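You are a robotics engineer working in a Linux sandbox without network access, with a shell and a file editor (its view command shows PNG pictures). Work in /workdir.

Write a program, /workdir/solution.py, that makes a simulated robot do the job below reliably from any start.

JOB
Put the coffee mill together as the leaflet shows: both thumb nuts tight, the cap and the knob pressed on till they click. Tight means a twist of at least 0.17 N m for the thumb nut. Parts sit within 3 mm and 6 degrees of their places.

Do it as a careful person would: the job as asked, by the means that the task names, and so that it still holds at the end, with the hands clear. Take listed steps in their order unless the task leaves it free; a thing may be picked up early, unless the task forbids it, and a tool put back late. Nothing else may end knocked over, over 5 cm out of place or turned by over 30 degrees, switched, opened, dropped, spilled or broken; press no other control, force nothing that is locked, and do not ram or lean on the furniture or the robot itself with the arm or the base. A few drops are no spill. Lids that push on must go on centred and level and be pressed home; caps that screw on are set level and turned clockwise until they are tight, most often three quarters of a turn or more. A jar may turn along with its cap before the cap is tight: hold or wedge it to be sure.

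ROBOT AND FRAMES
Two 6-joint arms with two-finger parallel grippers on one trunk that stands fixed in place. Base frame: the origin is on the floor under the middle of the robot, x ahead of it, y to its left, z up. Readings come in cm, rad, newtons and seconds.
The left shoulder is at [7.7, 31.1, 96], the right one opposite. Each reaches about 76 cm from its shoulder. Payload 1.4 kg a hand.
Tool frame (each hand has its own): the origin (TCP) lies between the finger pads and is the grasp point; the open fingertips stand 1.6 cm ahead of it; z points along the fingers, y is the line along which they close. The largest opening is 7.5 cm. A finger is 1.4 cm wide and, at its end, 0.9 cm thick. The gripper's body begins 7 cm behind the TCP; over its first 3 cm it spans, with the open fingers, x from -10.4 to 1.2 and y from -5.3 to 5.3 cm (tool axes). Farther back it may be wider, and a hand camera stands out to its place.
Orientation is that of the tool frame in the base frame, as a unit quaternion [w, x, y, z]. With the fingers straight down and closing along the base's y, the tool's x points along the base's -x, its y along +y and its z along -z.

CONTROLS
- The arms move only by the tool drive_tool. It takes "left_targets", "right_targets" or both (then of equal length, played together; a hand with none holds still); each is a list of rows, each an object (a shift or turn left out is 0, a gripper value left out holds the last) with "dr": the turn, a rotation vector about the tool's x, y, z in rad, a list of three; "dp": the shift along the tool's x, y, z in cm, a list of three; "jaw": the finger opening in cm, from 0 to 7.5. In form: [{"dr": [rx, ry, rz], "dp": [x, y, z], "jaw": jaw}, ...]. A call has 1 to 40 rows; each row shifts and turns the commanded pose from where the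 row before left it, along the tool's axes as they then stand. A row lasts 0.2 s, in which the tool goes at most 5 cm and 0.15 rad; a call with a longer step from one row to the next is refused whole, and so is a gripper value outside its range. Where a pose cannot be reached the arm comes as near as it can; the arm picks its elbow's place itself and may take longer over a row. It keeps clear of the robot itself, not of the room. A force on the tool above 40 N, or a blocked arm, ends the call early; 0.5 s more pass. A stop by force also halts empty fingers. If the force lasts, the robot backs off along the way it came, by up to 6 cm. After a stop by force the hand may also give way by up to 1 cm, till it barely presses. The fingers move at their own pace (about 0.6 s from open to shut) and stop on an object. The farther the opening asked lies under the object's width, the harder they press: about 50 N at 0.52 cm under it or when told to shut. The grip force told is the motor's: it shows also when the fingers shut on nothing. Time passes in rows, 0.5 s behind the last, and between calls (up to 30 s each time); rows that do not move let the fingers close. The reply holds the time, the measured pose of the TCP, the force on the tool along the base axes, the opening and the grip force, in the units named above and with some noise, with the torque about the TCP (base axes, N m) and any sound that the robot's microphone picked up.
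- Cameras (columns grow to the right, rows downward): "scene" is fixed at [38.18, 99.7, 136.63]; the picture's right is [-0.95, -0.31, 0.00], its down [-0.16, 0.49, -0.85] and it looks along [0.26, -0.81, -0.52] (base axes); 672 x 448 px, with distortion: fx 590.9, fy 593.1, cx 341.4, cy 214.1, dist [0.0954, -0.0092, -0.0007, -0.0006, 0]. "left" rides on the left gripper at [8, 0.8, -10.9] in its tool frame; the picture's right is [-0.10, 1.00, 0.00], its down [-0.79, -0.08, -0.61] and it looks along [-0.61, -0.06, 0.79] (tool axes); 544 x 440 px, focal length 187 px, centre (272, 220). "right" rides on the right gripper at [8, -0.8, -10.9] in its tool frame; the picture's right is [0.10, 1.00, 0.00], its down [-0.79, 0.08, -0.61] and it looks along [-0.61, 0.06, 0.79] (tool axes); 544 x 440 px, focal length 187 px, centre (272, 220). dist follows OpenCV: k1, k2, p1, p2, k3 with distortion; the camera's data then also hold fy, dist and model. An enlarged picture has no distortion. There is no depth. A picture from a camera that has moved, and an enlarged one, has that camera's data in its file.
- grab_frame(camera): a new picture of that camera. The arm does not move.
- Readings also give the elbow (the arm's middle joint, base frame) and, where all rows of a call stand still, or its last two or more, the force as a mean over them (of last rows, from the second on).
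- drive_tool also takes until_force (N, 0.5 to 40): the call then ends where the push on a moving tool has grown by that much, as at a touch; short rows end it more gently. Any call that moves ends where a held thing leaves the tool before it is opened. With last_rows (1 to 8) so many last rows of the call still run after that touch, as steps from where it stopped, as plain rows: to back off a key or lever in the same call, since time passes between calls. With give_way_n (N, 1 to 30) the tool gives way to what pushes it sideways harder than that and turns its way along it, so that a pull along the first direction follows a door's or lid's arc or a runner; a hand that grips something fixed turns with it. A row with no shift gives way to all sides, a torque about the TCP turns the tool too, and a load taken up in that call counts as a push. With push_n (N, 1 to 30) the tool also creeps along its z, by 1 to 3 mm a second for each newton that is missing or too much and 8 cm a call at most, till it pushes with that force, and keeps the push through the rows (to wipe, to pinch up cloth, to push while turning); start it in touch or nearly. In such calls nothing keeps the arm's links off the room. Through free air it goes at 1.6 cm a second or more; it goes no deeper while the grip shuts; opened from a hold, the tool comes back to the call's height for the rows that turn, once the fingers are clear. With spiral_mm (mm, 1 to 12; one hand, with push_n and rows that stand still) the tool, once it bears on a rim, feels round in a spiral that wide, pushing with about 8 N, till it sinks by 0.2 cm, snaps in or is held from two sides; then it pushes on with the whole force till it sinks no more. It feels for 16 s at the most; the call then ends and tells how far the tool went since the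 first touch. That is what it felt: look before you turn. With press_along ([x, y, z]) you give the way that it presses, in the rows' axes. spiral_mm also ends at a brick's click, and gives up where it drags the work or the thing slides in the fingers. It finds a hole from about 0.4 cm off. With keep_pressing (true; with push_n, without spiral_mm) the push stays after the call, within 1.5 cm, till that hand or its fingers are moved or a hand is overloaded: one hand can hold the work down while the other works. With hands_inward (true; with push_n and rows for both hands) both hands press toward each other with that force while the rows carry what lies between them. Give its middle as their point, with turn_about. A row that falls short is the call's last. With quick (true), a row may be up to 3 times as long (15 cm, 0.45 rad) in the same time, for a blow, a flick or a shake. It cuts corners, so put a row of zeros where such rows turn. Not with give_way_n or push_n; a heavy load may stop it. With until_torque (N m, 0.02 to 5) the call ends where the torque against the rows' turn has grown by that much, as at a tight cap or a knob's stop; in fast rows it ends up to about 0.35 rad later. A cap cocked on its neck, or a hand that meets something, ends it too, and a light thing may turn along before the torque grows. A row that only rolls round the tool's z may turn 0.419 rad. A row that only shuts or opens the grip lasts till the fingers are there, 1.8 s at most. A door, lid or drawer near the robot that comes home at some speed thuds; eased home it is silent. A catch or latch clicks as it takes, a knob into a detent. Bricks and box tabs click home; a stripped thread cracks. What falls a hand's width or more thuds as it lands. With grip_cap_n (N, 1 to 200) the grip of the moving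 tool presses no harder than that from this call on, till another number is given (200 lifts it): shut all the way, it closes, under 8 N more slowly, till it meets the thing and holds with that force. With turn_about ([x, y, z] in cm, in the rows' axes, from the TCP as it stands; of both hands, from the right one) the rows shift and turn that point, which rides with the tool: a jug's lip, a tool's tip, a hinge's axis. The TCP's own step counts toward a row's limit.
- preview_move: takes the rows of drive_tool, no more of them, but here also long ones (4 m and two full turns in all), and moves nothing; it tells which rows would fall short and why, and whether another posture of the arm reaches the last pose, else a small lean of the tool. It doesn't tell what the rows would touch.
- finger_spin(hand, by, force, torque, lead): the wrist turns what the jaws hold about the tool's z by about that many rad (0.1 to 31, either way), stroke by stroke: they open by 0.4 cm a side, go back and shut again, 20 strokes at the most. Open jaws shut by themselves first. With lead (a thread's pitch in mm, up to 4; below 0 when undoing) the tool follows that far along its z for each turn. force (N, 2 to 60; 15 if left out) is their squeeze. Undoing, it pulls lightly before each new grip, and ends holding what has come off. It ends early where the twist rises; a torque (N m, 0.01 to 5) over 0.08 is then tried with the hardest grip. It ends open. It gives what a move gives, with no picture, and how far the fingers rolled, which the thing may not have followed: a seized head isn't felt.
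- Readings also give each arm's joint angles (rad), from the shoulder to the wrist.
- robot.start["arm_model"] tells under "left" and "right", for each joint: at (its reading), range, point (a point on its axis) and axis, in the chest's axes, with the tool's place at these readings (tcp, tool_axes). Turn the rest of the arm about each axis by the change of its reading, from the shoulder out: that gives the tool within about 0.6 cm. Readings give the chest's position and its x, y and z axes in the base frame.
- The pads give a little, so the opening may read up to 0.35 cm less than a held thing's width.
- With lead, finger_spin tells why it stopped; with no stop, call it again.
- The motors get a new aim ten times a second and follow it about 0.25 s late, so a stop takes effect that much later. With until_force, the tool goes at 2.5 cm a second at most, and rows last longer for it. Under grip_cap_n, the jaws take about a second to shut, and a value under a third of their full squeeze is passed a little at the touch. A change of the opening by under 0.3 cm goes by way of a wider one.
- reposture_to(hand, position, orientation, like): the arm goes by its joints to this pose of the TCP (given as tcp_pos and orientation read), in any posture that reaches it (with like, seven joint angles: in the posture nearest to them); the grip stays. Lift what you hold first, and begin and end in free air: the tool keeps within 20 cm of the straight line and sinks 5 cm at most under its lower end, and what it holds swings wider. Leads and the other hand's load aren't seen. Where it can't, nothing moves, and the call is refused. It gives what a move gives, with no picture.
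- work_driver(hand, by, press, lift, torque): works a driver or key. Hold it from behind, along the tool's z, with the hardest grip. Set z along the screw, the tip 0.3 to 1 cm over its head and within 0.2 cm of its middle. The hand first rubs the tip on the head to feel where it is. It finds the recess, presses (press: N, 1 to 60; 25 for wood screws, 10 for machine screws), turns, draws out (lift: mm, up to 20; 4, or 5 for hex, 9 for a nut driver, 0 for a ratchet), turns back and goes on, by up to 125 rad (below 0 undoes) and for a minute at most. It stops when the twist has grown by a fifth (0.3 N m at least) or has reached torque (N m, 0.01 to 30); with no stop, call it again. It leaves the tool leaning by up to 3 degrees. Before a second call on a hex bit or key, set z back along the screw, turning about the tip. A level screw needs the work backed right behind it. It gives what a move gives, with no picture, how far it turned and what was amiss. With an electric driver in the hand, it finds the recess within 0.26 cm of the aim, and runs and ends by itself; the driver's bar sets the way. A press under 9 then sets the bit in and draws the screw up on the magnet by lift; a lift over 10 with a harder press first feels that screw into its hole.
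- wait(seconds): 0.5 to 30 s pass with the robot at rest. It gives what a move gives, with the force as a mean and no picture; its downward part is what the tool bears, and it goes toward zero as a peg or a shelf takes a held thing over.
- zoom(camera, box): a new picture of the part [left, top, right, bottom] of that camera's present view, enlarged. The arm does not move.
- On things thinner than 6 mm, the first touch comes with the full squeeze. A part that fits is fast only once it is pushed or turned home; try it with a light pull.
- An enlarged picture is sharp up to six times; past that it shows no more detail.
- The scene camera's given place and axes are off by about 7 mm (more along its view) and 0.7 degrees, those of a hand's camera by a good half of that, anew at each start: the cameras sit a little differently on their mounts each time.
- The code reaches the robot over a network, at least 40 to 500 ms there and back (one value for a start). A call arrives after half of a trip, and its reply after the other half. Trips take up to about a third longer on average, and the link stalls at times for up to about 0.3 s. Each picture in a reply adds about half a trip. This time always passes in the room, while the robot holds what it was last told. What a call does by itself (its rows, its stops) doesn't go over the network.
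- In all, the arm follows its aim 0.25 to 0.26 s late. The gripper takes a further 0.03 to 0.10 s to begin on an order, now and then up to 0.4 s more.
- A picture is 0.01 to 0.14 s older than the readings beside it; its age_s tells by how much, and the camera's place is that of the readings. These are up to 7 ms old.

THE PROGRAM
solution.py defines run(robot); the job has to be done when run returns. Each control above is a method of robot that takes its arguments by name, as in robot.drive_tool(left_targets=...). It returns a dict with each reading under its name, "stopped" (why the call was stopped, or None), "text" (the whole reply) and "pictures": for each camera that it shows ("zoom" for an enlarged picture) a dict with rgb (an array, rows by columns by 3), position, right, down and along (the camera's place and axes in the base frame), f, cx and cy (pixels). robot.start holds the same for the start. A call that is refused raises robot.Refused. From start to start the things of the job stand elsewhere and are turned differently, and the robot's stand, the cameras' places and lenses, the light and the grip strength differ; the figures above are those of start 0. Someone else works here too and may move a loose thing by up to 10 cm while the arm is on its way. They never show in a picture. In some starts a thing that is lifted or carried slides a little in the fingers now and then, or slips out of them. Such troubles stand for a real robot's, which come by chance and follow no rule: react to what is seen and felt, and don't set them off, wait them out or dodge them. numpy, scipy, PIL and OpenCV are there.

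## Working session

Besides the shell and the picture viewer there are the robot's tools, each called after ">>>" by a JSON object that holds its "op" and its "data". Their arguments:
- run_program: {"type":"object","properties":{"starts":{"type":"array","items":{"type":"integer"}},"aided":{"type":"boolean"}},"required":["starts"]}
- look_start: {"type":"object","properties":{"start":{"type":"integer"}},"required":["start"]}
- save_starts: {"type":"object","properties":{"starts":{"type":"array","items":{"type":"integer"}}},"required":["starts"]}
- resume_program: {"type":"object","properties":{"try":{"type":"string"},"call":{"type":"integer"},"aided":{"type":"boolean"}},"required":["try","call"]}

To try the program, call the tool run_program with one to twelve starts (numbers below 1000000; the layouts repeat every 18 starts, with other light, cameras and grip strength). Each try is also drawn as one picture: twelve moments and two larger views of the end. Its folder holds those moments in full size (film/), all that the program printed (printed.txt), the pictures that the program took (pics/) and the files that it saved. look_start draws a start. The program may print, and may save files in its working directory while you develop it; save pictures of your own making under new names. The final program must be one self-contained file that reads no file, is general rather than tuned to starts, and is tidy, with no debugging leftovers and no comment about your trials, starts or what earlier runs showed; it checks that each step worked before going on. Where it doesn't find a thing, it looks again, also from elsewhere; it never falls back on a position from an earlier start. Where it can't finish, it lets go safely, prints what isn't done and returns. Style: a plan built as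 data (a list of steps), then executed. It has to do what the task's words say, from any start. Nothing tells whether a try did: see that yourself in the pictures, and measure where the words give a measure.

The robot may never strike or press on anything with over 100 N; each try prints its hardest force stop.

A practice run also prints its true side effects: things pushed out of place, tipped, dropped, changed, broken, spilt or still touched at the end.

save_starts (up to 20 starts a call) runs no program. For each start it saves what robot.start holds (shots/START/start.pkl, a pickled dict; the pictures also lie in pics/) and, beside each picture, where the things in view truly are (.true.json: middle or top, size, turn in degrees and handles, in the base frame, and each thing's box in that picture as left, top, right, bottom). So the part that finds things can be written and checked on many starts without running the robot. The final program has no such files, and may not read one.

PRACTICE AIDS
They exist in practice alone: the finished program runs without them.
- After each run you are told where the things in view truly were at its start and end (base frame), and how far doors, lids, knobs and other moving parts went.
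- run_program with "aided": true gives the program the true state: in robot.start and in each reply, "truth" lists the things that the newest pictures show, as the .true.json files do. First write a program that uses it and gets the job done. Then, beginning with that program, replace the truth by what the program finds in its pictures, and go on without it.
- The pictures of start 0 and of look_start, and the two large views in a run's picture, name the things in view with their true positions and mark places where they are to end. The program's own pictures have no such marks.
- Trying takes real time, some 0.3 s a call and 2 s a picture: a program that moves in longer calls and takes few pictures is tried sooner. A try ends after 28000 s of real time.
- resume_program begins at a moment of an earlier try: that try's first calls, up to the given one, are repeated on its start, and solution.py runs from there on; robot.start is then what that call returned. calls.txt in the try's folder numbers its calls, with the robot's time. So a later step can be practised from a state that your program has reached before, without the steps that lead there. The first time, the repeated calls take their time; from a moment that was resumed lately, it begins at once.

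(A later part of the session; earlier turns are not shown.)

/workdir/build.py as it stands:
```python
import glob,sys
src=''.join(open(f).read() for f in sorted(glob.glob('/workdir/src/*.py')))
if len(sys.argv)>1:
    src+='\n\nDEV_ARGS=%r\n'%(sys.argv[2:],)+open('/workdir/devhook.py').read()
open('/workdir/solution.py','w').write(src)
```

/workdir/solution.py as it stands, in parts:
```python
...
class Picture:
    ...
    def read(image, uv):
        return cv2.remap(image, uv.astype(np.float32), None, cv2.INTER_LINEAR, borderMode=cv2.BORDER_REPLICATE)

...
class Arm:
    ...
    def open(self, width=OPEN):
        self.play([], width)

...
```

```bash
cd /workdir && cat src/k_steps.py src/z_run.py devhook.py devmore.py
```

```text
# ---------------------------------------------------------------- the kinds of step

PITCH = 0.08            # of the studs' thread
TURNING_JAW = 3.15      # the opening with which the fingers swing back round a nut
TIGHT = 0.17            # N m
TWIST_OF_JOINTS = 0.07  # what the joints' friction adds to the twist that is read


class Assembler(Fitter):
    """Each public method is a kind of step. It checks its work, and may be called again after trouble."""

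    def fit(self, seat):
        """Puts a part on as far as it slides."""
        part = self.part_in(seat)
        if not part or any(arm.held for arm in self.arms) or not self.within(part, seat, seat.loose):
            arm = self.bring(seat)
            part = arm.held
            if part.kind.period and seat.guide == "spindle":
                self.square_up(arm, seat)
            self.release(arm)
            self.confirm(arm, part, seat, seat.loose)
        if part.name == "spindle":
            part.T = self.at(seat, 0) @ pose(turn=wrap(yaw_of(inv(self.at(seat, 0)) @ part.T), math.pi / 2))
        if not seat.loose:
            part.attach(self.guide(seat))

    def push_home(self, seat):
        """Pushes the grounds cup in by its knob, with shut fingers."""
        self.fit(seat)
        part, way = self.part_in(seat), self.way(seat)
        home = finger_pose(FINGER_NOSE, apply(self.at(seat, 0), (0, -2.67, 1.6)), yaw_of(self.at(seat, 0)) + math.pi / 2, 44 * DEG)
        out = self.distance(part, seat)
        arm = max(self.arms, key=lambda hand: self.comfort(hand, [home, shifted(home, -way * (out + 2))], 0.4, []))
        self.travel(arm, shifted(home, -way * (out + 2)), 0.4)
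        self.orient(arm)
        arm.settle(shifted(home, -way * (out + 1)), 0.2, 0.4, 2, arm.T[:3, 3], way)
        part.T = self.at(seat, self.feed(arm, home, way, 5))
        arm.move(shifted(arm.T, -3 * way + 3 * UP), jaw=OPEN)
        self.confirm(arm, part, seat, 0)
        part.attach(self.mill)

    def press_on(self, seat):
        """Puts a part on its pin and presses harder and harder till it clicks."""
        part = self.part_in(seat)
        if not (part and part.clicked):
            arm = self.bring(seat)
            part, start = arm.held, arm.T
            for force in range(6, 25, 3):
                arm.follow([start] * 2, free=False, push=-force * UP)
                LOG('press', force, self.distance(part, seat), G(gap_between(start, arm.T, part.place)), arm.force)
                if part.clicked or self.distance(part, seat) < -1.2:
                    break
            arm.relax()
            if not part.clicked:
                raise Trouble(f"the {part.name} did not click")
        for arm in self.arms:
            if arm.held:
                self.square_up(arm, seat)
                self.release(arm)
        self.confirm(self.nearest_arm(part), part, seat, 0)
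        part.attach(self.guide(seat))

    def nearest_arm(self, part):
        return min(self.arms, key=lambda arm: norm(arm.T[:3, 3] - part.place))

    def square_up(self, arm, seat):
        """Leads the spindle, by the part in hand, till it stands upright and square to the mill, the crank along it."""
        spindle = self.mounted("spindle")
        pointer = spindle if seat.part == "cone burr" else self.mounted("crank")
        for _ in range(3):
            self.sight(arm, seat)
            error = wrap(yaw_of(self.mill.T) - yaw_of(pointer.world)) * (seat.part != "spindle cap")
            middle = apply(spindle.world, UP * (arm.held.place - spindle.place))
            aside = (self.mill.place - middle) * (1, 1, 0)
            LOG('square', error / DEG, aside)
            if abs(error) < (4 if pointer is spindle else 1.5) * DEG and norm(aside) < 0.16:
                return
            arm.move(shifted(turned(arm.T, error * UP, middle), aside), step=0.4, free=False)
            self.straighten()
            spindle.T = spindle.T @ pose(turn=error)

    def tighten(self, seat):
        """Runs a nut down with a light grip, stroke by stroke, then turns it with a firm one till it is tight."""
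        self.fit(seat)
        nut = self.part_in(seat)
        holds = [shifted(nut.kind.hold(0, tilt), (0.4, 0, 0)) for tilt in (45, 52, 60)]
        strokes = [(arm, hold, *self.stroke(arm, self.at(seat, seat.loose)[:3, 3], hold, TURNING_JAW, self.obstacles(nut)))
                   for arm in self.arms for hold in holds]
        arm, hold, high, low = max(strokes, key=lambda s: min(s[2] - s[3], 106 * DEG) + 0.3 * lean_of(s[1]))
        if high - low < 20 * DEG:
            raise Trouble("no hand has room to turn the thumb nut")
        spare = max(0.0, high - low - 94 * DEG) / 2
        high, low = high - spare, low + spare
        LOG('stroke', arm.side, 180 - lean_of(hold) / DEG, high / DEG, low / DEG)

        def tool(heading):
            return pose(self.at(seat, self.distance(nut, seat))[:3, 3], heading) @ hold

        def swing(end, rate=0.14, **options):
            start = heading_of(arm.T)
            headings = start + (end - start) * eased(int(abs(end - start) / rate) + 1)
            arm.follow([tool(heading) for heading in headings], free=False, **options)
            if arm.jaw < nut.kind.width - 0.6 or norm(gap_between(arm.T, tool(end), nut.place)[:3]) > 1.0:
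                raise Trouble("the fingers came off the thumb nut")

        def run_down(count):
            for _ in range(count):
                swing(high, jaw=TURNING_JAW, jaw_first=True)
                try:
                    swing(low, jaw=0, jaw_first=True, grip_cap_n=12, push=-1.5 * UP)
                except Slipped:
                    return True
                nut.T = shifted(nut.T, -UP * PITCH * (high - low) / (2 * math.pi))
                LOG('  run', round(arm.twist(nut.place), 2), arm.jaw, arm.force, G(gap_between(tool(low), arm.T, nut.place))[:3])
                if arm.twist(nut.place) > 0.15:
                    return True
            return False

        def pull_tight():
            swing(high, jaw=TURNING_JAW, jaw_first=True)
            with contextlib.suppress(Slipped):
                arm.shut(36)
            twists = []
            for heading in np.arange(high - 6 * DEG, low, -6 * DEG):
                try:
                    swing(heading, 0.04)
                except Slipped:
                    LOG('slipped')
                twists.append(arm.twist(nut.place) - TWIST_OF_JOINTS)
                if sum(twist > TIGHT for twist in twists) > 4 or twists[-1] > 0.5:
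                    break
            LOG('  firm', np.array(twists))
            return sum(twist > TIGHT for twist in twists) > 1

        middle = (high + low) / 2
        self.make_way(arm, [tool(high), tool(middle), tool(low)])
        nut.T = pose(nut.place, middle)
        self.reach_for(arm, nut, hold, TURNING_JAW)
        for _ in range(16):
            count = int(np.clip((self.distance(nut, seat) - 0.05) / PITCH * 2 * math.pi / (high - low), 2, 8))
            stiff = run_down(count)
            self.gauge(arm, nut, seat)
            if (stiff or self.distance(nut, seat) < 0.06) and pull_tight() and self.distance(nut, seat) < 0.16 and pull_tight():
                break
        else:
            raise Trouble("the thumb nut does not get tight")
        arm.relax()
        swing(middle, jaw=TURNING_JAW, jaw_first=True)
        self.withdraw(arm)
        self.confirm(arm, nut, seat, 0)
        nut.attach(self.mill)

    def gauge(self, arm, nut, seat):
        """Measures how high the nut between the fingers is, and where the hand is."""
        pictures = arm.picture(), arm.picture(nut.place + UP, 3.2)
        nut.T = self.at(seat, self.distance(nut, seat))
        priors = {arm.tool: arm.prior(), nut: (nut.T, spread([0.02, 0.02, 0.1], 0.5))}
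        fit = Fit(list(itertools.product(pictures, (self.mill, nut))), priors, self.screens, 0.45)
        arm.learn(fit)
        LOG('gauge', self.distance(nut, seat), fit.match(nut))

    def recover(self, seat, trouble):
        """After trouble, gets the hands into a state from which the step can be tried again."""
        if "other arm" in str(trouble):
            self.berth += 2
        for arm in self.arms:
            part = arm.held
            if part and (isinstance(trouble, Slipped) or arm.jaw < part.kind.width - 0.6):
                self.release(arm)
                if norm((part.place - self.at(seat, 0)[:3, 3])[:2]) < 2 or part.seat:
                    self.confirm(arm, part, seat, seat.clear)
                else:
                    self.parts.remove(part)
            elif not part and arm.jaw < OPEN - 0.3:
                arm.open(min(arm.jaw + 0.8, OPEN))
                self.withdraw(arm)

    def stand_down(self):
        """Lets go of anything that is still held, where it is safe, and takes the hands clear."""
        for arm in self.arms:
            with contextlib.suppress(*FAULTS):
                if arm.held and arm.held.seat:
                    self.release(arm)
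                elif arm.held:
                    self.set_aside(arm)
            with contextlib.suppress(*FAULTS):
                self.rest(arm)


# ---------------------------------------------------------------- the plan

ATTEMPTS = 5


def build_plan():
    """The leaflet's pictures in their order, as (kind of step, seat)."""
    cup = Seat("grounds cup", "mill", (0, -5.5, 1.46), clear=8.6, mouth=8.6, loose=4.6, way=(0, 1, 0), nose=(0, 8.6, 1.8))
    nuts = [Seat("thumb nut", "mill", (x, 0, 9.85), clear=1.37, mouth=1.37, loose=0.62) for x in (-STUD_X, STUD_X)]
    return [
        ("fit", cup),
        ("push_home", cup),
        ("fit", Seat("spindle", "mill", (0, 0, 6.1), clear=3.4, mouth=1.8)),
        ("fit", Seat("cone burr", "spindle", (0, 0, 2.12), clear=11.7, mouth=11.7, rock=6)),
        ("fit", Seat("ring burr", "mill", (0, 0, POCKET_FLOOR), clear=12.1, mouth=1.55, rock=3)),
        ("fit", Seat("coil spring", "spindle", (0, 0, 5.7), clear=8.1, mouth=8.1)),
        ("fit", Seat("hopper", "mill", (0, 0, MILL_TOP), clear=10.6, mouth=1.8, rock=1.5)),
        *[(action, nut) for nut in nuts for action in ("fit", "tighten")],
        ("fit", Seat("hopper cover", "spindle", (0, 0, 8.25), clear=5.55, mouth=5.55)),
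        ("fit", Seat("setting ring", "spindle", (0, 0, 10.35), clear=3.45, mouth=3.45)),
        ("fit", Seat("crank", "spindle", (0, 0, 11.55), clear=2.25, mouth=2.25, rock=6)),
        ("press_on", Seat("spindle cap", "spindle", (0, 0, 12.85), clear=0.95, mouth=0.95, loose=0.25)),
        ("press_on", Seat("crank knob", "crank", (CRANK_PIN_X, 0, CRANK_BAR), clear=1.8, mouth=1.8, loose=0.25)),
    ]


def execute(bench, plan):
    """Does the steps in their order, each in a few attempts at most; tells those that are not done."""
    for number, (action, seat) in enumerate(plan):
        for _ in range(ATTEMPTS):
            try:
                getattr(bench, action)(seat)
                break
            except FAULTS as trouble:
                print(f"{action} {seat.part}: {trouble}")
                with contextlib.suppress(*FAULTS):
                    bench.recover(seat, trouble)
        else:
            return plan[number:]
    return []


def run(robot):
    bench, plan = Assembler(robot), build_plan()
    try:
        bench.get_bearings()
        plan = execute(bench, plan)
    except FAULTS as trouble:
        print(trouble)
    bench.stand_down()
    print("Not done: " + ", ".join(f"{action} {seat.part}" for action, seat in plan) if plan else "The mill is put together.")
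# ======== dev hooks
import pickle, time, sys, os, traceback, builtins
np.set_printoptions(precision=2,suppress=True,linewidth=200)
_log=open('log.txt','w'); _calls=[0]; _clock=[0.]
def LOG(*a): builtins.print(f'[{_calls[0]} {_clock[0]:.0f}s]',*a,file=_log,flush=True)
def print(*a): LOG('PRINT',*a); builtins.print(*a) if not str(a[0]).startswith(' ') and os.environ.get('REPLAY') is None and _say else None
_say=True
class Proxy:
    def __init__(s,robot):
        s._r=robot; s.start=robot.start; s.Refused=robot.Refused; s._f=open('replies.pkl','wb') if not isinstance(robot,Replay) else None
        s._keep('start',{},robot.start)
    def _keep(s,name,kw,r):
        if not s._f: return
        r=dict(r); r['pictures']={k:{**v,'rgb':cv2.imencode('.png',v['rgb'],[cv2.IMWRITE_PNG_COMPRESSION,1])[1]} for k,v in r.get('pictures',{}).items()}
        pickle.dump((name,kw,r),s._f); s._f.flush()
    def __getattr__(s,name):
        def call(**kw):
            r=getattr(s._r,name)(**kw); _calls[0]+=1; _clock[0]=r.get('clock',_clock[0]); s._keep(name,kw,r)
            extra=[l for l in r.get('text','').split('\n') if not l.startswith(('left_','right_','clock','chest','left joints','right joints')) and l.strip()]
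            if name=='drive_tool' and (extra or r.get('stopped')): LOG('   TEXT',extra,r.get('stopped'))
            return r
        return call
class Replay:
    class Refused(Exception): pass
        s.f=open(path,'rb'); s.start=s.next()[2]
    def next(s):
        name,kw,r=pickle.load(s.f)
        for v in r['pictures'].values(): v['rgb']=cv2.imdecode(v['rgb'],1)
        return name,kw,r
    def __getattr__(s,name):
        def call(**kw):
            n,_,r=s.next()
            if n!=name: raise SystemExit(f'replay diverged at {_calls[0]}: wanted {name}, had {n}')
            return r
        return call
def overlay(outlines,name,flip=True):
    pics=[]
    for o in outlines:
        if o.picture not in pics: pics.append(o.picture)
    ims=[]
    for p in pics:
        im=(255*np.clip(p.rgb[:,:,::-1]/max(60,np.quantile(p.rgb[::4,::4],.995)),0,1)**.65).astype(np.uint8).copy()
        for o in outlines:
            if o.picture is p:
                t=o.misfit(Fit.noise(o)+.3)[1]
                for (u,v),tt in zip(o.project()[1],t): cv2.circle(im,(int(u*16),int(v*16)),13,(0,255,0) if tt>.5 else (255,0,255),-1,cv2.LINE_AA,4)
        ims.append(im[::-1,::-1])
    if ims:
        os.makedirs('ov',exist_ok=True); cv2.imwrite(f'ov/{_calls[0]:04d}_{name.replace(" ","_")}.jpg',np.hstack(ims),[cv2.IMWRITE_JPEG_QUALITY,88])
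_last={}
_fit_init=Fit.__init__
def _fi(s,*a,**k): _fit_init(s,*a,**k); _last['fit']=s
Fit.__init__=_fi
def hook(cls,name,after):
    if not hasattr(cls,name): return
    f=getattr(cls,name)
    def g(s,*a,**k):
        t=time.process_time(); r=f(s,*a,**k); _last['cpu']=time.process_time()-t; after(s,r,*a,**k); return r
    setattr(cls,name,g)
_learn=Arm.learn
def _l(s,fit):
    before=s.prior()[0]; seen=s.T; _learn(s,fit); g=gap_between(before,seen)
    LOG('  learn',s.side,'surprise',g[:3],g[3:]/DEG,'rest',norm(gap_between(seen,s.T)[:3]).__round__(3),{b.name:round(fit.match(b),2) for b in fit.support})
    overlay(fit.outlines,'learn_'+s.side) if 'ovl' in DEV_ARGS else None
Arm.learn=_l
hook(Arm,'play',lambda s,r,aims,*a,**k:LOG('   play',s.side,len(aims),'at',s.T[:3,3],'lag',s.lag/DEG,'sag',s.sag/DEG,'F',s.force,'jaw',s.jaw))
_settle=Arm.settle
def _s(s,target,side,ahead,turn,point,*a,**k):
    ride=apply(inv(s.T),point); n=_calls[0]; r=_settle(s,target,side,ahead,turn,point,*a,**k)
    LOG('  settle',r,_calls[0]-n,gap_between(s.T,target,apply(s.T,ride))*[1,1,1,57.3,57.3,57.3]); return r
Arm.settle=_s
hook(Bench,'place_camera',lambda s,r,arm:LOG('camera',arm.side,arm.camera.T[:3,3],round(_last['fit'].match(arm.fingers),2)))
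hook(Bench,'find_part',lambda s,r,arm,kind,*a,**k:LOG('find',kind.name,None if r is None else r.place,'cpu %.1f'%_last['cpu']))
def _ex(s,r,arm,part,*a,**k):
    f=_last['fit']; 
    if not f.outlines: return
    p=f.outlines[-1].picture; pts=apply(part.world,part.kind.skin); pts=pts[~part.shape.hides(apply(inv(part.world),p.camera.place),part.kind.skin)]
    LOG('  examine',part.name,round(r,2),part.place,round(yaw_of(part.world)/DEG,1),'hue',np.median(hues(p.read(p.smooth,p.project(pts)[None])[0]),axis=0)); overlay(f.outlines,'examine_'+part.name)
hook(Bench,'examine',_ex)
exec(open('/workdir/devmore.py').read())
_run=run
def run(robot):
    t=time.process_time()
    try: _run(Proxy(robot))
    except Exception: LOG(traceback.format_exc()); builtins.print(traceback.format_exc()[-130:])
    LOG('cpu',time.process_time()-t)
if __name__=='__main__' and os.environ.get('REPLAY'): run(Replay(os.environ['REPLAY']))
import types,io
def G(g): return np.r_[g[:3],g[3:]/DEG]
def _mod():
    m=types.ModuleType(__name__); m.__dict__.update(globals()); sys.modules[__name__]=m
_named={**{'k'+k:v for k,v in KINDS.items()},**{'s'+k:v.shape for k,v in KINDS.items()},**{k:v for k,v in globals().items() if isinstance(v,Shape)}}
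class _P(pickle.Pickler):
    def persistent_id(s,o):
        if isinstance(o,Proxy): return 'robot'
        if isinstance(o,(Shape,Kind,Seat)): return next((k for k,v in _named.items() if v is o),None)
def save_state(bench,name):
    if __name__!='__main__': _mod()
    os.makedirs('st',exist_ok=True)
    with open(f'st/{_calls[0]}.pkl','wb') as f: _P(f).dump(bench)
    LOG('STATE',name,_calls[0])
def load_state(path,robot=None):
    class U(pickle.Unpickler):
        def persistent_load(s,k): return robot if k=='robot' else _named[k]
        def find_class(s,m,n): return globals()[n] if n in globals() and m in('<run_path>','__main__','solution') else super().find_class(m,n)
    b=U(open(path,'rb')).load()
    return b
def before(cls,name,f0):
    if not hasattr(cls,name): return
    f=getattr(cls,name)
    def g(s,*a,**k): f0(s,*a,**k); return f(s,*a,**k)
    setattr(cls,name,g)
_best=best_of
def best_of(*a,**k):
    r=_best(*a,**k); _last['fit']=r[1] or _last.get('fit'); return r
Part.clicked=False
PLAN=build_plan(); build_plan=lambda:PLAN
_named.update({'seat%d'%k:st[1] for k,st in enumerate(PLAN)})
def _pre(action):
    def f(s,seat):
        if sys._getframe(2).f_code.co_name not in ('execute','experiment'): return
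        s.dev_step=[k for k,st in enumerate(PLAN) if st[0]==action and st[1] is seat][0]; save_state(s,seat.part); LOG('=== STEP',action,seat.part)
    return f
if 'quick' in DEV_ARGS:
    def _t(s,seat): s.part_in(seat).attach(s.mill)
    Assembler.tighten=_t
if 'soft' in DEV_ARGS:
    _tight=Assembler.tighten
    def _t(s,seat):
        try: _tight(s,seat)
        except Exception as e:
            LOG(traceback.format_exc()); print('soft: tighten failed: '+str(e)[:80]); s.recover(seat,e)
    Assembler.tighten=_t
for _a in {a for a,_ in PLAN}: before(Assembler,_a,_pre(_a))
before(Handler,'grip',lambda s,part,g:LOG('pick',part.name,g.arm.side,'score %.2f'%g.score,'tilt %.0f'%(180-lean_of(g.hold)/DEG),'heads',np.array([heading_of(g.source@g.hold),heading_of(g.goal@g.hold)])/DEG))
hook(Planner,'route',lambda s,r,arm,*a:LOG(' route',arm.side,[T[:3,3].round().tolist() for T in r],'cpu %.1f'%_last['cpu']))
def inhand(arm):
    p=arm.held; T=inv(pose(arm.T[:3,3],heading_of(arm.T)))@p.world; c=apply(inv(pose(arm.T[:3,3],heading_of(arm.T))),apply(arm.T,FINGER_CORNER))
    return np.r_[apply(T,p.kind.grip)-c,T[:2,2]/DEG,yaw_of(T)/DEG]
def _ins(s,r,arm,*a,**k): LOG('  inspect',r,'inhand',inhand(arm)); overlay(_last['fit'].outlines,'inspect')
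hook(Handler,'inspect',_ins)
def inmill(s,T): T=inv(s.mill.T)@T; return np.r_[T[:3,3],T[:2,2]/DEG,yaw_of(T)/DEG]
def _si(s,r,arm,step,*a,**k):
    f=_last['fit']; LOG('  sight',{b.name:[round(float(t.mean()),2) for t in v] for b,v in f.support.items()},'inhand',inhand(arm),'part',inmill(s,arm.held.world),'guide',inmill(s,s.guide(step).world)); overlay(f.outlines,'sight')
hook(Assembler,'sight',_si)
_feed=Fitter.feed
def _fd(arm,*a):
    r=_feed(arm,*a); LOG('  feed %.2f'%r,arm.force); return r
Fitter.feed=staticmethod(_fd)
def _ch(s,r,arm,part,*a,**k): LOG('CHECK',part.name,r,round(s.distance(part,a[0]),2),round(_last['fit'].match(part),2),inmill(s,part.world)); overlay(_last['fit'].outlines,'check')
hook(Assembler,'locate',_ch)
_state=[a for a in DEV_ARGS if a.endswith('.pkl')]
if _state:
    def run(robot):
        bench=load_state(_state[0],robot); _calls[0]=int(os.path.basename(_state[0])[:-4])
        execute(bench,PLAN[bench.dev_step:])
_exp=[a for a in DEV_ARGS if a.endswith('.py')]
if _exp:
    exec(open(_exp[0]).read())
if _exp and _state:
    def run(robot):
        bench=load_state(_state[0],robot); _calls[0]=int(os.path.basename(_state[0])[:-4])
        experiment(bench,robot)
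```

```bash
cd /workdir && python build.py dev && python -c "import ast;ast.parse(open('solution.py').read())" && cp -r src src_ctx7 && ls runs | tail -20 && df -h /workdir | tail -1
```

```text
021_start15
021_start5
021_start6
022_start19
022_start22
022_start26
022_start31
023_start19
024_start19
024_start31
024_start38
024_start39
024_start41
024_start42
024_start43
024_start45
024_start46
024_start47
024_start48
024_start53
/dev/vda        252G   14G   68G  17% /
```

>>> {"op": "run_program", "data": {"starts": [31,42,43,32,24,25,54,55,56,58,63,70]}}

```text
start 31: the program ran to its end; ended at 1410 s after 884 calls; force stops 0; side effects: none; picture: runs/025_start31/film.png
truly, at the start (base frame, cm): coffee mill middle [50.8, 14.5, 79.6], turned -90.0 degrees; grounds cup middle [43.2, 46.6, 76.6], turned -90.0 degrees; mill spindle middle [61.6, 33.1, 81.4], turned -90.0 degrees; cone burr middle [52.1, 33.1, 76.3], turned -90.0 degrees; coil spring middle [54.1, 42.1, 75.7], turned -90.0 degrees; ring burr middle [42.1, 33.0, 76.0], turned -90.0 degrees; bean hopper middle [60.2, -16.3, 77.2], turned -92.0 degrees; hopper cover middle [50.4, -11.0, 75.5], turned -92.0 degrees; setting ring middle [39.8, -26.8, 75.1], turned -92.0 degrees; mill crank middle [40.2, -17.1, 76.8], turned -92.0 degrees; thumb nut middle [60.5, 48.6, 75.3], turned -90.0 degrees; thumb nut middle [60.6, 42.1, 75.3], turned -90.0 degrees; spindle cap middle [50.1, -18.5, 75.3], turned -92.0 degrees; crank knob middle [49.9, -25.5, 76.3], turned -92.0 degrees; duster middle [42.4, 62.4, 74.7]; burr tray middle [50.6, 40.1, 75.1], turned -90.0 degrees
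truly, at the end (base frame, cm): coffee mill middle [50.8, 14.5, 79.6], turned -89.0 degrees; grounds cup middle [48.2, 14.4, 77.5], turned -89.0 degrees; mill spindle middle [50.8, 14.5, 87.0], turned -88.0 degrees; bean hopper middle [50.8, 14.4, 86.2], turned -89.0 degrees; hopper cover middle [50.3, -10.9, 75.5], turned -92.0 degrees; setting ring middle [39.8, -26.8, 75.1], turned -92.0 degrees; mill crank middle [40.1, -17.1, 76.8], turned -92.0 degrees; thumb nut middle [50.7, 20.5, 84.7], turned 156.0 degrees; thumb nut middle [38.0, -8.8, 75.3], turned -159.0 degrees; spindle cap middle [50.1, -18.4, 75.3], turned -92.0 degrees; crank knob middle [49.8, -25.4, 76.3], turned -92.0 degrees; burr tray middle [50.6, 40.1, 75.1], turned -90.0 degrees; duster middle [42.4, 62.4, 74.7]; crank tray middle [50.1, -17.9, 74.9], turned -92.0 degrees
tighten thumb nut: the fingers came off the thumb nut
tighten thumb nut: the fingers came off the thumb nut
fit thumb nut: the thumb nut does not go in
fit thumb nut: the thumb nut does not go in
fit thumb nut: the thumb nut does not go in
fit thumb nut: the thumb nut does not go in
fit thumb nut: the thumb nut does not go in
Not done: fit thumb nut, tighten thumb nut, fit hopper cover, fit setting ring, fit crank, press_on spindle cap, press_on crank knob

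start 42: the program ran to its end; ended at 1227 s after 669 calls; force stops 0; side effects: none; picture: runs/025_start42/film.png
truly, at the start (base frame, cm): coffee mill middle [54.9, 4.8, 79.6], turned -117.0 degrees; grounds cup middle [46.3, 41.3, 76.6], turned -91.0 degrees; mill spindle middle [64.4, 27.6, 81.4], turned -91.0 degrees; cone burr middle [54.9, 27.7, 76.3], turned -91.0 degrees; coil spring middle [57.0, 36.7, 75.7], turned -91.0 degrees; ring burr middle [44.9, 27.8, 76.0], turned -91.0 degrees; bean hopper middle [64.4, -20.1, 77.2], turned -85.0 degrees; hopper cover middle [54.0, -16.0, 75.5], turned -85.0 degrees; setting ring middle [45.5, -33.1, 75.1], turned -85.0 degrees; mill crank middle [44.7, -23.4, 76.8], turned -85.0 degrees; thumb nut middle [63.6, 43.1, 75.3], turned -91.0 degrees; thumb nut middle [63.5, 36.6, 75.3], turned -91.0 degrees; spindle cap middle [54.7, -23.5, 75.3], turned -85.0 degrees; crank knob middle [55.3, -30.5, 76.3], turned -85.0 degrees; duster middle [47.4, 57.4, 74.7]; burr tray middle [53.5, 34.7, 75.1], turned -91.0 degrees
truly, at the end (base frame, cm): coffee mill middle [38.8, -10.8, 79.6], turned -122.0 degrees; grounds cup middle [36.5, -9.4, 77.5], turned -122.0 degrees; mill spindle middle [39.1, -10.7, 87.0], turned -119.0 degrees; coil spring middle [39.2, -10.7, 87.0], turned -131.0 degrees; ring burr middle [38.9, -10.8, 83.4], turned -122.0 degrees; bean hopper middle [38.8, -10.9, 86.2], turned -123.0 degrees; hopper cover middle [52.7, -22.9, 75.5], turned -71.0 degrees; setting ring middle [48.6, -41.6, 75.1], turned -71.0 degrees; mill crank middle [45.4, -32.3, 76.8], turned -71.0 degrees; thumb nut middle [42.0, -5.7, 84.7], turned 129.0 degrees; thumb nut middle [35.6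, -15.9, 84.9], turned -150.0 degrees; spindle cap middle [55.1, -30.0, 75.3], turned -71.0 degrees; crank knob middle [57.5, -36.6, 76.3], turned -71.0 degrees; duster middle [47.4, 57.4, 74.7]; burr tray middle [53.5, 34.7, 75.1], turned -91.0 degrees; crank tray middle [55.0, -29.6, 74.9], turned -70.0 degrees
tighten thumb nut: the fingers came off the thumb nut
tighten thumb nut: the fingers came off the thumb nut
tighten thumb nut: the fingers came off the thumb nut
tighten thumb nut: the right camera does not make out the mill and the trays
tighten thumb nut: the right camera does not make out the mill and the trays
tighten thumb nut: the right camera does not make out the mill and the trays
tighten thumb nut: the right camera does not make out the mill and the trays
Not done: tighten thumb nut, fit hopper cover, fit setting ring, fit crank, press_on spindle cap, press_on crank knob

start 43: the program ran to its end; ended at 1445 s after 825 calls; force stops 0; side effects: none; picture: runs/025_start43/film.png
truly, at the start (base frame, cm): coffee mill middle [55.1, 9.2, 79.6], turned -100.0 degrees; grounds cup middle [45.8, 40.9, 76.6], turned -89.0 degrees; mill spindle middle [64.3, 27.6, 81.4], turned -89.0 degrees; cone burr middle [54.8, 27.5, 76.3], turned -89.0 degrees; coil spring middle [56.7, 36.5, 75.7], turned -89.0 degrees; ring burr middle [44.8, 27.4, 76.0], turned -89.0 degrees; bean hopper middle [64.4, -20.8, 77.2], turned -90.0 degrees; hopper cover middle [54.4, -15.9, 75.5], turned -90.0 degrees; setting ring middle [44.4, -32.1, 75.1], turned -90.0 degrees; mill crank middle [44.4, -22.4, 76.8], turned -90.0 degrees; thumb nut middle [63.2, 43.1, 75.3], turned -89.0 degrees; thumb nut middle [63.2, 36.6, 75.3], turned -89.0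 degrees; spindle cap middle [54.4, -23.4, 75.3], turned -90.0 degrees; crank knob middle [54.4, -30.4, 76.3], turned -90.0 degrees; duster middle [47.4, 57.4, 74.7]; burr tray middle [53.2, 34.5, 75.1], turned -89.0 degrees
truly, at the end (base frame, cm): coffee mill middle [54.9, 9.0, 79.6], turned -102.0 degrees; grounds cup middle [52.4, 9.5, 77.5], turned -102.0 degrees; mill spindle middle [54.9, 9.0, 87.0], turned -101.0 degrees; bean hopper middle [55.0, 8.9, 86.2], turned -102.0 degrees; hopper cover middle [54.9, 8.9, 89.4], turned -70.0 degrees; setting ring middle [54.9, 8.9, 91.1], turned -98.0 degrees; mill crank middle [48.5, -11.8, 75.9], turned -95.0 degrees; thumb nut middle [56.2, 14.9, 84.7], turned 138.0 degrees; thumb nut middle [53.7, 3.2, 84.7], turned -122.0 degrees; spindle cap middle [54.5, -23.3, 75.3], turned -90.0 degrees; crank knob middle [54.5, -30.3, 76.3], turned -90.0 degrees; duster middle [47.4, 57.4, 74.7]; burr tray middle [53.2, 34.5, 75.1], turned -89.0 degrees; crank tray middle [54.5, -22.8, 74.9], turned -90.0 degrees
fit crank: the part slipped out of the left hand
fit crank: the crank is not where it was
fit crank: the crank is not where it was
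fit crank: the crank is not where it was
fit crank: the crank is not where it was
Not done: fit crank, press_on spindle cap, press_on crank knob

start 32: the program ran to its end; ended at 1920 s after 963 calls; force stops 0; side effects: none; picture: runs/025_start32/film.png
truly, at the start (base frame, cm): coffee mill middle [52.6, 8.5, 79.6], turned -91.0 degrees; grounds cup middle [47.4, 41.7, 76.6], turned -94.0 degrees; mill spindle middle [64.8, 27.0, 81.4], turned -94.0 degrees; cone burr middle [55.4, 27.6, 76.3], turned -94.0 degrees; coil spring middle [58.0, 36.4, 75.7], turned -94.0 degrees; ring burr middle [45.4, 28.3, 76.0], turned -94.0 degrees; bean hopper middle [66.7, -22.3, 77.2], turned -106.0 degrees; hopper cover middle [58.5, -14.7, 75.5], turned -106.0 degrees; setting ring middle [44.3, -27.4, 75.1], turned -106.0 degrees; mill crank middle [47.1, -18.1, 76.8], turned -106.0 degrees; thumb nut middle [64.9, 42.5, 75.3], turned -94.0 degrees; thumb nut middle [64.4, 36.0, 75.3], turned -94.0 degrees; spindle cap middle [56.4, -21.9, 75.3], turned -106.0 degrees; crank knob middle [54.4, -28.6, 76.3], turned -106.0 degrees; duster middle [47.4, 57.4, 74.7]; burr tray middle [54.3, 34.7, 75.1], turned -94.0 degrees
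truly, at the end (base frame, cm): coffee mill middle [52.6, 8.5, 79.6], turned -91.0 degrees; grounds cup middle [50.1, 8.5, 77.5], turned -91.0 degrees; bean hopper middle [52.7, 8.4, 86.2], turned -91.0 degrees; hopper cover middle [52.7, 8.3, 89.4], turned -62.0 degrees; setting ring middle [52.7, 8.3, 91.1], turned -74.0 degrees; mill crank middle [52.7, 4.7, 92.9], turned -91.0 degrees; thumb nut middle [52.7, 14.5, 84.7], turned 144.0 degrees; thumb nut middle [52.5, 2.5, 84.7], turned -103.0 degrees; spindle cap middle [52.8, 8.2, 93.8], turned -62.0 degrees; crank knob middle [52.6, 0.9, 94.0], turned -70.0 degrees; duster middle [47.4, 57.4, 74.7]; burr tray middle [54.3, 34.7, 75.1], turned -94.0 degrees; crank tray middle [56.5, -21.4, 74.9], turned -106.0 degrees
The mill is put together.

start 24: the program ran to its end; ended at 1040 s after 590 calls; force stops 0; side effects: none; picture: runs/025_start24/film.png
truly, at the start (base frame, cm): coffee mill middle [54.9, 4.8, 79.6], turned -117.0 degrees; grounds cup middle [46.3, 41.3, 76.6], turned -91.0 degrees; mill spindle middle [64.4, 27.6, 81.4], turned -91.0 degrees; cone burr middle [54.9, 27.7, 76.3], turned -91.0 degrees; coil spring middle [57.0, 36.7, 75.7], turned -91.0 degrees; ring burr middle [44.9, 27.8, 76.0], turned -91.0 degrees; bean hopper middle [64.4, -20.1, 77.2], turned -85.0 degrees; hopper cover middle [54.0, -16.0, 75.5], turned -85.0 degrees; setting ring middle [45.5, -33.1, 75.1], turned -85.0 degrees; mill crank middle [44.7, -23.4, 76.8], turned -85.0 degrees; thumb nut middle [63.6, 43.1, 75.3], turned -91.0 degrees; thumb nut middle [63.5, 36.6, 75.3], turned -91.0 degrees; spindle cap middle [54.7, -23.5, 75.3], turned -85.0 degrees; crank knob middle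 [55.3, -30.5, 76.3], turned -85.0 degrees; duster middle [47.4, 57.4, 74.7]; burr tray middle [53.5, 34.7, 75.1], turned -91.0 degrees
truly, at the end (base frame, cm): coffee mill middle [55.1, 4.8, 79.6], turned -118.0 degrees; grounds cup middle [52.8, 5.9, 77.5], turned -118.0 degrees; mill spindle middle [55.1, 4.8, 87.0], turned -118.0 degrees; ring burr middle [55.1, 4.8, 83.4], turned -117.0 degrees; bean hopper middle [55.1, 4.7, 86.2], turned -118.0 degrees; hopper cover middle [54.0, -16.0, 75.5], turned -85.0 degrees; setting ring middle [45.5, -33.1, 75.1], turned -85.0 degrees; mill crank middle [44.7, -23.4, 76.8], turned -85.0 degrees; thumb nut middle [57.9, 10.1, 84.7], turned 159.0 degrees; thumb nut middle [61.4, 30.5, 75.3], turned -126.0 degrees; spindle cap middle [54.7, -23.5, 75.3], turned -85.0 degrees; crank knob middle [55.3, -30.5, 76.3], turned -85.0 degrees; duster middle [47.4, 57.4, 74.7]; burr tray middle [53.5, 34.7, 75.1], turned -91.0 degrees; crank tray middle [54.7, -23.0, 74.9], turned -85.0 degrees
fit thumb nut: the part slipped out of the left hand
tighten thumb nut: the fingers came off the thumb nut
tighten thumb nut: the fingers came off the thumb nut
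tighten thumb nut: the fingers came off the thumb nut
tighten thumb nut: the fingers came off the thumb nut
tighten thumb nut: the fingers came off the thumb nut
Not done: tighten thumb nut, fit thumb nut, tighten thumb nut, fit hopper cover, fit setting ring, fit crank, press_on spindle cap, press_on crank knob

start 25: the program ran to its end; ended at 870 s after 427 calls; force stops 0; side effects: none; picture: runs/025_start25/film.png
truly, at the start (base frame, cm): coffee mill middle [55.1, 9.2, 79.6], turned -100.0 degrees; grounds cup middle [45.8, 40.9, 76.6], turned -89.0 degrees; mill spindle middle [64.3, 27.6, 81.4], turned -89.0 degrees; cone burr middle [54.8, 27.5, 76.3], turned -89.0 degrees; coil spring middle [56.7, 36.5, 75.7], turned -89.0 degrees; ring burr middle [44.8, 27.4, 76.0], turned -89.0 degrees; bean hopper middle [64.4, -20.8, 77.2], turned -90.0 degrees; hopper cover middle [54.4, -15.9, 75.5], turned -90.0 degrees; setting ring middle [44.4, -32.1, 75.1], turned -90.0 degrees; mill crank middle [44.4, -22.4, 76.8], turned -90.0 degrees; thumb nut middle [63.2, 43.1, 75.3], turned -89.0 degrees; thumb nut middle [63.2, 36.6, 75.3], turned -89.0 degrees; spindle cap middle [54.4, -23.4, 75.3], turned -90.0 degrees; crank knob middle [54.4, -30.4, 76.3], turned -90.0 degrees; duster middle [47.4, 57.4, 74.7]; burr tray middle [53.2, 34.5, 75.1], turned -89.0 degrees
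truly, at the end (base frame, cm): coffee mill middle [54.0, 9.1, 79.6], turned -91.0 degrees; grounds cup middle [51.4, 9.1, 77.5], turned -91.0 degrees; mill spindle middle [54.0, 9.0, 87.0], turned -88.0 degrees; ring burr middle [54.0, 9.1, 83.4], turned -90.0 degrees; bean hopper middle [54.0, 9.0, 86.2], turned -90.0 degrees; hopper cover middle [54.4, -15.9, 75.5], turned -90.0 degrees; setting ring middle [44.4, -32.1, 75.1], turned -90.0 degrees; mill crank middle [44.4, -22.4, 76.8], turned -90.0 degrees; thumb nut middle [63.2, 43.1, 75.3], turned -89.0 degrees; thumb nut middle [54.1, 15.1, 84.8], turned -125.0 degrees; spindle cap middle [54.4, -23.4, 75.3], turned -90.0 degrees; crank knob middle [54.4, -30.4, 76.3], turned -90.0 degrees; duster middle [47.4, 57.4, 74.7]; burr tray middle [53.2, 34.5, 75.1], turned -89.0 degrees; crank tray middle [54.4, -22.9, 74.9], turned -90.0 degrees
tighten thumb nut: the fingers came off the thumb nut
tighten thumb nut: the fingers came off the thumb nut
tighten thumb nut: the fingers came off the thumb nut
tighten thumb nut: the left camera does not make out the mill and the trays
tighten thumb nut: the left camera does not make out the mill and the trays
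Not done: tighten thumb nut, fit thumb nut, tighten thumb nut, fit hopper cover, fit setting ring, fit crank, press_on spindle cap, press_on crank knob

start 54: the program ran to its end; ended at 904 s after 498 calls; force stops 0; side effects: none; picture: runs/025_start54/film.png
truly, at the start (base frame, cm): coffee mill middle [51.6, 11.5, 79.6], turned -89.0 degrees; grounds cup middle [48.3, 44.3, 76.6], turned -88.0 degrees; mill spindle middle [67.1, 31.5, 81.4], turned -88.0 degrees; cone burr middle [57.6, 31.1, 76.3], turned -88.0 degrees; coil spring middle [59.3, 40.2, 75.7], turned -88.0 degrees; ring burr middle [47.6, 30.8, 76.0], turned -88.0 degrees; bean hopper middle [63.6, -16.3, 77.2], turned -91.0 degrees; hopper cover middle [53.7, -11.2, 75.5], turned -91.0 degrees; setting ring middle [43.5, -27.2, 75.1], turned -91.0 degrees; mill crank middle [43.6, -17.5, 76.8], turned -91.0 degrees; thumb nut middle [65.6, 46.9, 75.3], turned -88.0 degrees; thumb nut middle [65.8, 40.4, 75.3], turned -88.0 degrees; spindle cap middle [53.6, -18.7, 75.3], turned -91.0 degrees; crank knob middle [53.5, -25.7, 76.3], turned -91.0 degrees; crank tray middle [53.6, -18.2, 74.9], turned -91.0 degrees; duster middle [47.4, 62.4, 74.7]
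truly, at the end (base frame, cm): coffee mill middle [51.7, 11.5, 79.6], turned -89.0 degrees; grounds cup middle [49.1, 11.5, 77.5], turned -89.0 degrees; mill spindle middle [51.7, 11.5, 87.0], turned -88.0 degrees; ring burr middle [51.7, 11.6, 83.4], turned -89.0 degrees; bean hopper middle [51.7, 11.5, 86.2], turned -89.0 degrees; hopper cover middle [53.7, -11.2, 75.5], turned -91.0 degrees; setting ring middle [43.5, -27.2, 75.1], turned -91.0 degrees; mill crank middle [43.6, -17.5, 76.8], turned -91.0 degrees; thumb nut middle [65.5, 46.9, 75.3], turned -88.0 degrees; thumb nut middle [51.5, 17.5, 84.7], turned -177.0 degrees; spindle cap middle [53.6, -18.7, 75.3], turned -91.0 degrees; crank knob middle [53.5, -25.7, 76.3], turned -91.0 degrees; burr tray middle [55.8, 38.1, 75.1], turned -88.0 degrees; duster middle [47.4, 62.4, 74.7]; crank tray middle [53.6, -18.2, 74.9], turned -91.0 degrees
tighten thumb nut: the fingers came off the thumb nut
tighten thumb nut: the fingers came off the thumb nut
tighten thumb nut: the fingers came off the thumb nut
tighten thumb nut: the fingers came off the thumb nut
tighten thumb nut: the fingers came off the thumb nut
Not done: tighten thumb nut, fit thumb nut, tighten thumb nut, fit hopper cover, fit setting ring, fit crank, press_on spindle cap, press_on crank knob

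start 55: the program ran to its end; ended at 1340 s after 746 calls; force stops 0; side effects: none; picture: runs/025_start55/film.png
truly, at the start (base frame, cm): coffee mill middle [54.9, 15.1, 79.6], turned -83.0 degrees; grounds cup middle [46.3, 46.3, 76.6], turned -88.0 degrees; mill spindle middle [65.2, 33.5, 81.4], turned -88.0 degrees; cone burr middle [55.7, 33.2, 76.3], turned -88.0 degrees; coil spring middle [57.3, 42.2, 75.7], turned -88.0 degrees; ring burr middle [45.7, 32.7, 76.0], turned -88.0 degrees; bean hopper middle [64.0, -13.4, 77.2], turned -84.0 degrees; hopper cover middle [53.5, -9.4, 75.5], turned -84.0 degrees; setting ring middle [45.2, -26.6, 75.1], turned -84.0 degrees; mill crank middle [44.2, -16.9, 76.8], turned -84.0 degrees; thumb nut middle [63.6, 49.0, 75.3], turned -88.0 degrees; thumb nut middle [63.8, 42.5, 75.3], turned -88.0 degrees; spindle cap middle [54.3, -16.9, 75.3], turned -84.0 degrees; crank knob middle [55.0, -23.9, 76.3], turned -84.0 degrees; crank tray middle [54.2, -16.4, 74.9], turned -84.0 degrees; duster middle [47.4, 62.4, 74.7]
truly, at the end (base frame, cm): coffee mill middle [54.8, 15.1, 79.6], turned -83.0 degrees; grounds cup middle [52.2, 14.8, 77.5], turned -83.0 degrees; mill spindle middle [54.8, 15.0, 87.0], turned -79.0 degrees; ring burr middle [54.8, 15.1, 83.4], turned -84.0 degrees; bean hopper middle [54.9, 15.1, 86.2], turned -83.0 degrees; hopper cover middle [54.9, 15.0, 89.4], turned -60.0 degrees; setting ring middle [54.8, 14.9, 91.1], turned -48.0 degrees; mill crank middle [44.2, -16.9, 76.8], turned -85.0 degrees; thumb nut middle [54.1, 21.1, 84.7], turned 163.0 degrees; thumb nut middle [55.5, 9.2, 84.7], turned -109.0 degrees; spindle cap middle [54.3, -16.9,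 75.3], turned -84.0 degrees; crank knob middle [55.0, -23.9, 76.3], turned -84.0 degrees; burr tray middle [53.9, 40.1, 75.1], turned -88.0 degrees; duster middle [47.4, 62.4, 74.7]; crank tray middle [54.2, -16.4, 74.9], turned -84.0 degrees
fit crank: no hand can take the crank to its place
fit crank: no hand can take the crank to its place
fit crank: no hand can take the crank to its place
fit crank: no hand can take the crank to its place
fit crank: no hand can take the crank to its place
Not done: fit crank, press_on spindle cap, press_on crank knob

start 56: the program ran to its end; ended at 1646 s after 949 calls; force stops 0; side effects: none; picture: runs/025_start56/film.png
truly, at the start (base frame, cm): coffee mill middle [51.9, 13.8, 79.6], turned -100.0 degrees; grounds cup middle [43.6, 45.3, 76.6], turned -91.0 degrees; mill spindle middle [61.6, 31.3, 81.4], turned -91.0 degrees; cone burr middle [52.1, 31.6, 76.3], turned -91.0 degrees; coil spring middle [54.3, 40.5, 75.7], turned -91.0 degrees; ring burr middle [42.1, 31.8, 76.0], turned -91.0 degrees; bean hopper middle [60.1, -15.5, 77.2], turned -90.0 degrees; hopper cover middle [50.1, -10.6, 75.5], turned -90.0 degrees; setting ring middle [40.1, -26.8, 75.1], turned -90.0 degrees; mill crank middle [40.1, -17.1, 76.8], turned -90.0 degrees; thumb nut middle [61.0, 46.9, 75.3], turned -91.0 degrees; thumb nut middle [60.8, 40.4, 75.3], turned -91.0 degrees; spindle cap middle [50.1, -18.1, 75.3], turned -90.0 degrees; crank knob middle [50.1, -25.1, 76.3], turned -90.0 degrees; crank tray middle [50.1, -17.6, 74.9], turned -90.0 degrees; duster middle [42.4, 62.4, 74.7]
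truly, at the end (base frame, cm): coffee mill middle [51.8, 13.8, 79.6], turned -100.0 degrees; grounds cup middle [49.3, 14.2, 77.5], turned -100.0 degrees; bean hopper middle [51.8, 13.7, 86.2], turned -101.0 degrees; hopper cover middle [51.8, 13.6, 89.4], turned -71.0 degrees; setting ring middle [51.8, 13.6, 91.1], turned -53.0 degrees; mill crank middle [51.1, 10.0, 92.9], turned -101.0 degrees; thumb nut middle [52.9, 19.7, 84.7], turned 152.0 degrees; thumb nut middle [50.8, 7.9, 84.7], turned 123.0 degrees; spindle cap middle [51.7, 13.5, 93.8], turned -70.0 degrees; crank knob middle [50.3, 6.3, 94.0], turned -46.0 degrees; burr tray middle [50.8, 38.6, 75.1], turned -91.0 degrees; duster middle [42.4, 62.4, 74.7]; crank tray middle [50.1, -17.6, 74.9], turned -90.0 degrees
fit hopper: the left arm stopped: stopped in row 3 (left hand): the arm was blocked; the commanded pose is now the measured one
The mill is put together.

start 58: the program ran to its end; ended at 1244 s after 769 calls; force stops 0; side effects: none; picture: runs/025_start58/film.png
truly, at the start (base frame, cm): coffee mill middle [52.1, 9.3, 79.6], turned -81.0 degrees; grounds cup middle [41.0, 43.4, 76.6], turned -85.0 degrees; mill spindle middle [60.6, 31.7, 81.4], turned -85.0 degrees; cone burr middle [51.1, 30.8, 76.3], turned -85.0 degrees; coil spring middle [52.3, 39.9, 75.7], turned -85.0 degrees; ring burr middle [41.1, 29.9, 76.0], turned -85.0 degrees; bean hopper middle [59.8, -13.0, 77.2], turned -87.0 degrees; hopper cover middle [49.6, -8.5, 75.5], turned -87.0 degrees; setting ring middle [40.5, -25.3, 75.1], turned -87.0 degrees; mill crank middle [40.0, -15.6, 76.8], turned -87.0 degrees; thumb nut middle [58.1, 47.0, 75.3], turned -85.0 degrees; thumb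 nut middle [58.7, 40.5, 75.3], turned -85.0 degrees; spindle cap middle [50.0, -16.0, 75.3], turned -87.0 degrees; crank knob middle [50.4, -23.0, 76.3], turned -87.0 degrees; crank tray middle [50.0, -15.5, 74.9], turned -87.0 degrees; duster middle [42.4, 62.4, 74.7]
truly, at the end (base frame, cm): coffee mill middle [52.1, 9.3, 79.6], turned -81.0 degrees; grounds cup middle [49.6, 9.0, 77.5], turned -81.0 degrees; mill spindle middle [52.1, 9.3, 87.0], turned -80.0 degrees; coil spring middle [52.2, 9.3, 87.0], turned -120.0 degrees; ring burr middle [52.1, 9.3, 83.4], turned -82.0 degrees; bean hopper middle [52.1, 9.2, 86.2], turned -81.0 degrees; hopper cover middle [49.6, -8.5, 75.5], turned -87.0 degrees; setting ring middle [40.5, -25.3, 75.1], turned -87.0 degrees; mill crank middle [40.0, -15.6, 76.8], turned -87.0 degrees; thumb nut middle [57.7, 0.3, 75.1], turned 163.0 degrees; thumb nut middle [51.2, 15.3, 84.7], turned 99.0 degrees; spindle cap middle [50.0, -16.0, 75.3], turned -87.0 degrees; crank knob middle [50.4, -23.0, 76.3], turned -87.0 degrees; burr tray middle [49.0, 37.6, 75.1], turned -85.0 degrees; duster middle [42.4, 62.4, 74.7]; crank tray middle [50.0, -15.5, 74.9], turned -87.0 degrees
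tighten thumb nut: the fingers came off the thumb nut
tighten thumb nut: the fingers came off the thumb nut
tighten thumb nut: the fingers came off the thumb nut
tighten thumb nut: the fingers came off the thumb nut
fit thumb nut: the thumb nut is not to be seen in its place
fit thumb nut: the thumb nut is nowhere to be seen
fit thumb nut: the thumb nut is nowhere to be seen
fit thumb nut: the thumb nut is nowhere to be seen
fit thumb nut: the thumb nut is nowhere to be seen
Not done: fit thumb nut, tighten thumb nut, fit hopper cover, fit setting ring, fit crank, press_on spindle cap, press_on crank knob

start 63: the program ran to its end; ended at 859 s after 463 calls; force stops 0; side effects: none; picture: runs/025_start63/film.png
truly, at the start (base frame, cm): coffee mill middle [51.3, 11.3, 79.6], turned -83.0 degrees; grounds cup middle [43.2, 45.2, 76.6], turned -89.0 degrees; mill spindle middle [61.8, 32.0, 81.4], turned -89.0 degrees; cone burr middle [52.3, 31.9, 76.3], turned -89.0 degrees; coil spring middle [54.1, 40.9, 75.7], turned -89.0 degrees; ring burr middle [42.3, 31.7, 76.0], turned -89.0 degrees; bean hopper middle [60.9, -16.4, 77.2], turned -92.0 degrees; hopper cover middle [51.1, -11.0, 75.5], turned -92.0 degrees; setting ring middle [40.5, -26.8, 75.1], turned -92.0 degrees; mill crank middle [40.8, -17.1, 76.8], turned -92.0 degrees; thumb nut middle [60.5, 47.5, 75.3], turned -89.0 degrees; thumb nut middle [60.6, 41.0, 75.3], turned -89.0 degrees; spindle cap middle [50.8, -18.5, 75.3], turned -92.0 degrees; crank knob middle [50.5, -25.5, 76.3], turned -92.0 degrees; crank tray middle [50.8, -18.0, 74.9], turned -92.0 degrees; duster middle [42.4, 62.4, 74.7]
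truly, at the end (base frame, cm): coffee mill middle [51.3, 11.3, 79.6], turned -83.0 degrees; grounds cup middle [48.7, 11.0, 77.5], turned -83.0 degrees; mill spindle middle [51.3, 11.3, 87.0], turned -83.0 degrees; ring burr middle [51.3, 11.3, 83.4], turned -84.0 degrees; bean hopper middle [51.4, 11.3, 86.2], turned -83.0 degrees; hopper cover middle [51.1, -11.0, 75.5], turned -92.0 degrees; setting ring middle [40.5, -26.8, 75.1], turned -92.0 degrees; mill crank middle [40.8, -17.1, 76.8], turned -92.0 degrees; thumb nut middle [50.6, 17.3, 84.7], turned 164.0 degrees; thumb nut middle [60.6, 41.0, 75.3], turned -89.0 degrees; spindle cap middle [50.8, -18.5, 75.3], turned -92.0 degrees; crank knob middle [50.5, -25.5, 76.3], turned -92.0 degrees; burr tray middle [50.6, 38.8, 75.1], turned -89.0 degrees; duster middle [42.4, 62.4, 74.7]; crank tray middle [50.8, -18.0, 74.9], turned -92.0 degrees
tighten thumb nut: the fingers came off the thumb nut
tighten thumb nut: the fingers came off the thumb nut
tighten thumb nut: the fingers came off the thumb nut
tighten thumb nut: the fingers came off the thumb nut
tighten thumb nut: the fingers came off the thumb nut
Not done: tighten thumb nut, fit thumb nut, tighten thumb nut, fit hopper cover, fit setting ring, fit crank, press_on spindle cap, press_on crank knob

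start 70: the program ran to its end; ended at 1618 s after 879 calls; force stops 0; side effects: none; picture: runs/025_start70/film.png
truly, at the start (base frame, cm): coffee mill middle [53.5, 2.9, 79.6], turned -91.0 degrees; grounds cup middle [46.3, 36.4, 76.6], turned -81.0 degrees; mill spindle middle [66.6, 26.0, 81.4], turned -81.0 degrees; cone burr middle [57.2, 24.5, 76.3], turned -81.0 degrees; coil spring middle [57.8, 33.7, 75.7], turned -81.0 degrees; ring burr middle [47.4, 22.9, 76.0], turned -81.0 degrees; bean hopper middle [63.6, -20.3, 77.2], turned -84.0 degrees; hopper cover middle [53.2, -16.3, 75.5], turned -84.0 degrees; setting ring middle [44.8, -33.4, 75.1], turned -84.0 degrees; mill crank middle [43.9, -23.8, 76.8], turned -84.0 degrees; thumb nut middle [63.2, 41.1, 75.3], turned -81.0 degrees; thumb nut middle [64.2, 34.7, 75.3], turned -81.0 degrees; spindle cap middle [53.9, -23.8, 75.3], turned -84.0 degrees; crank knob middle [54.6, -30.7, 76.3], turned -84.0 degrees; crank tray middle [53.9, -23.3, 74.9], turned -84.0 degrees; duster middle [47.4, 57.4, 74.7]
truly, at the end (base frame, cm): coffee mill middle [53.5, 2.9, 79.6], turned -91.0 degrees; grounds cup middle [50.9, 2.9, 77.5], turned -91.0 degrees; mill spindle middle [53.4, 2.8, 87.0], turned -128.0 degrees; bean hopper middle [53.4, 2.8, 86.2], turned -91.0 degrees; hopper cover middle [53.4, 2.7, 89.4], turned -79.0 degrees; setting ring middle [53.4, 2.7, 91.1], turned -61.0 degrees; mill crank middle [51.1, -0.2, 92.9], turned -128.0 degrees; thumb nut middle [53.6, 8.9, 84.7], turned 168.0 degrees; thumb nut middle [53.3, -3.1, 84.7], turned -111.0 degrees; spindle cap middle [53.3, 2.6, 93.8], turned -95.0 degrees; crank knob middle [50.3, -3.2, 84.8],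 turned -78.0 degrees; duster middle [47.4, 57.4, 74.7]; burr tray middle [54.6, 31.2, 75.1], turned -81.0 degrees; crank tray middle [54.7, -23.2, 74.9], turned -83.0 degrees
tighten thumb nut: the fingers came off the thumb nut
press_on crank knob: the crank knob did not click
press_on crank knob: the crank knob did not click
press_on crank knob: the crank knob did not click
press_on crank knob: the crank knob did not click
press_on crank knob: the right arm stopped: stopped in row 2 (right hand): the arm was blocked (hand on something outside); the commanded pose is now the measured one
Not done: press_on crank knob
```

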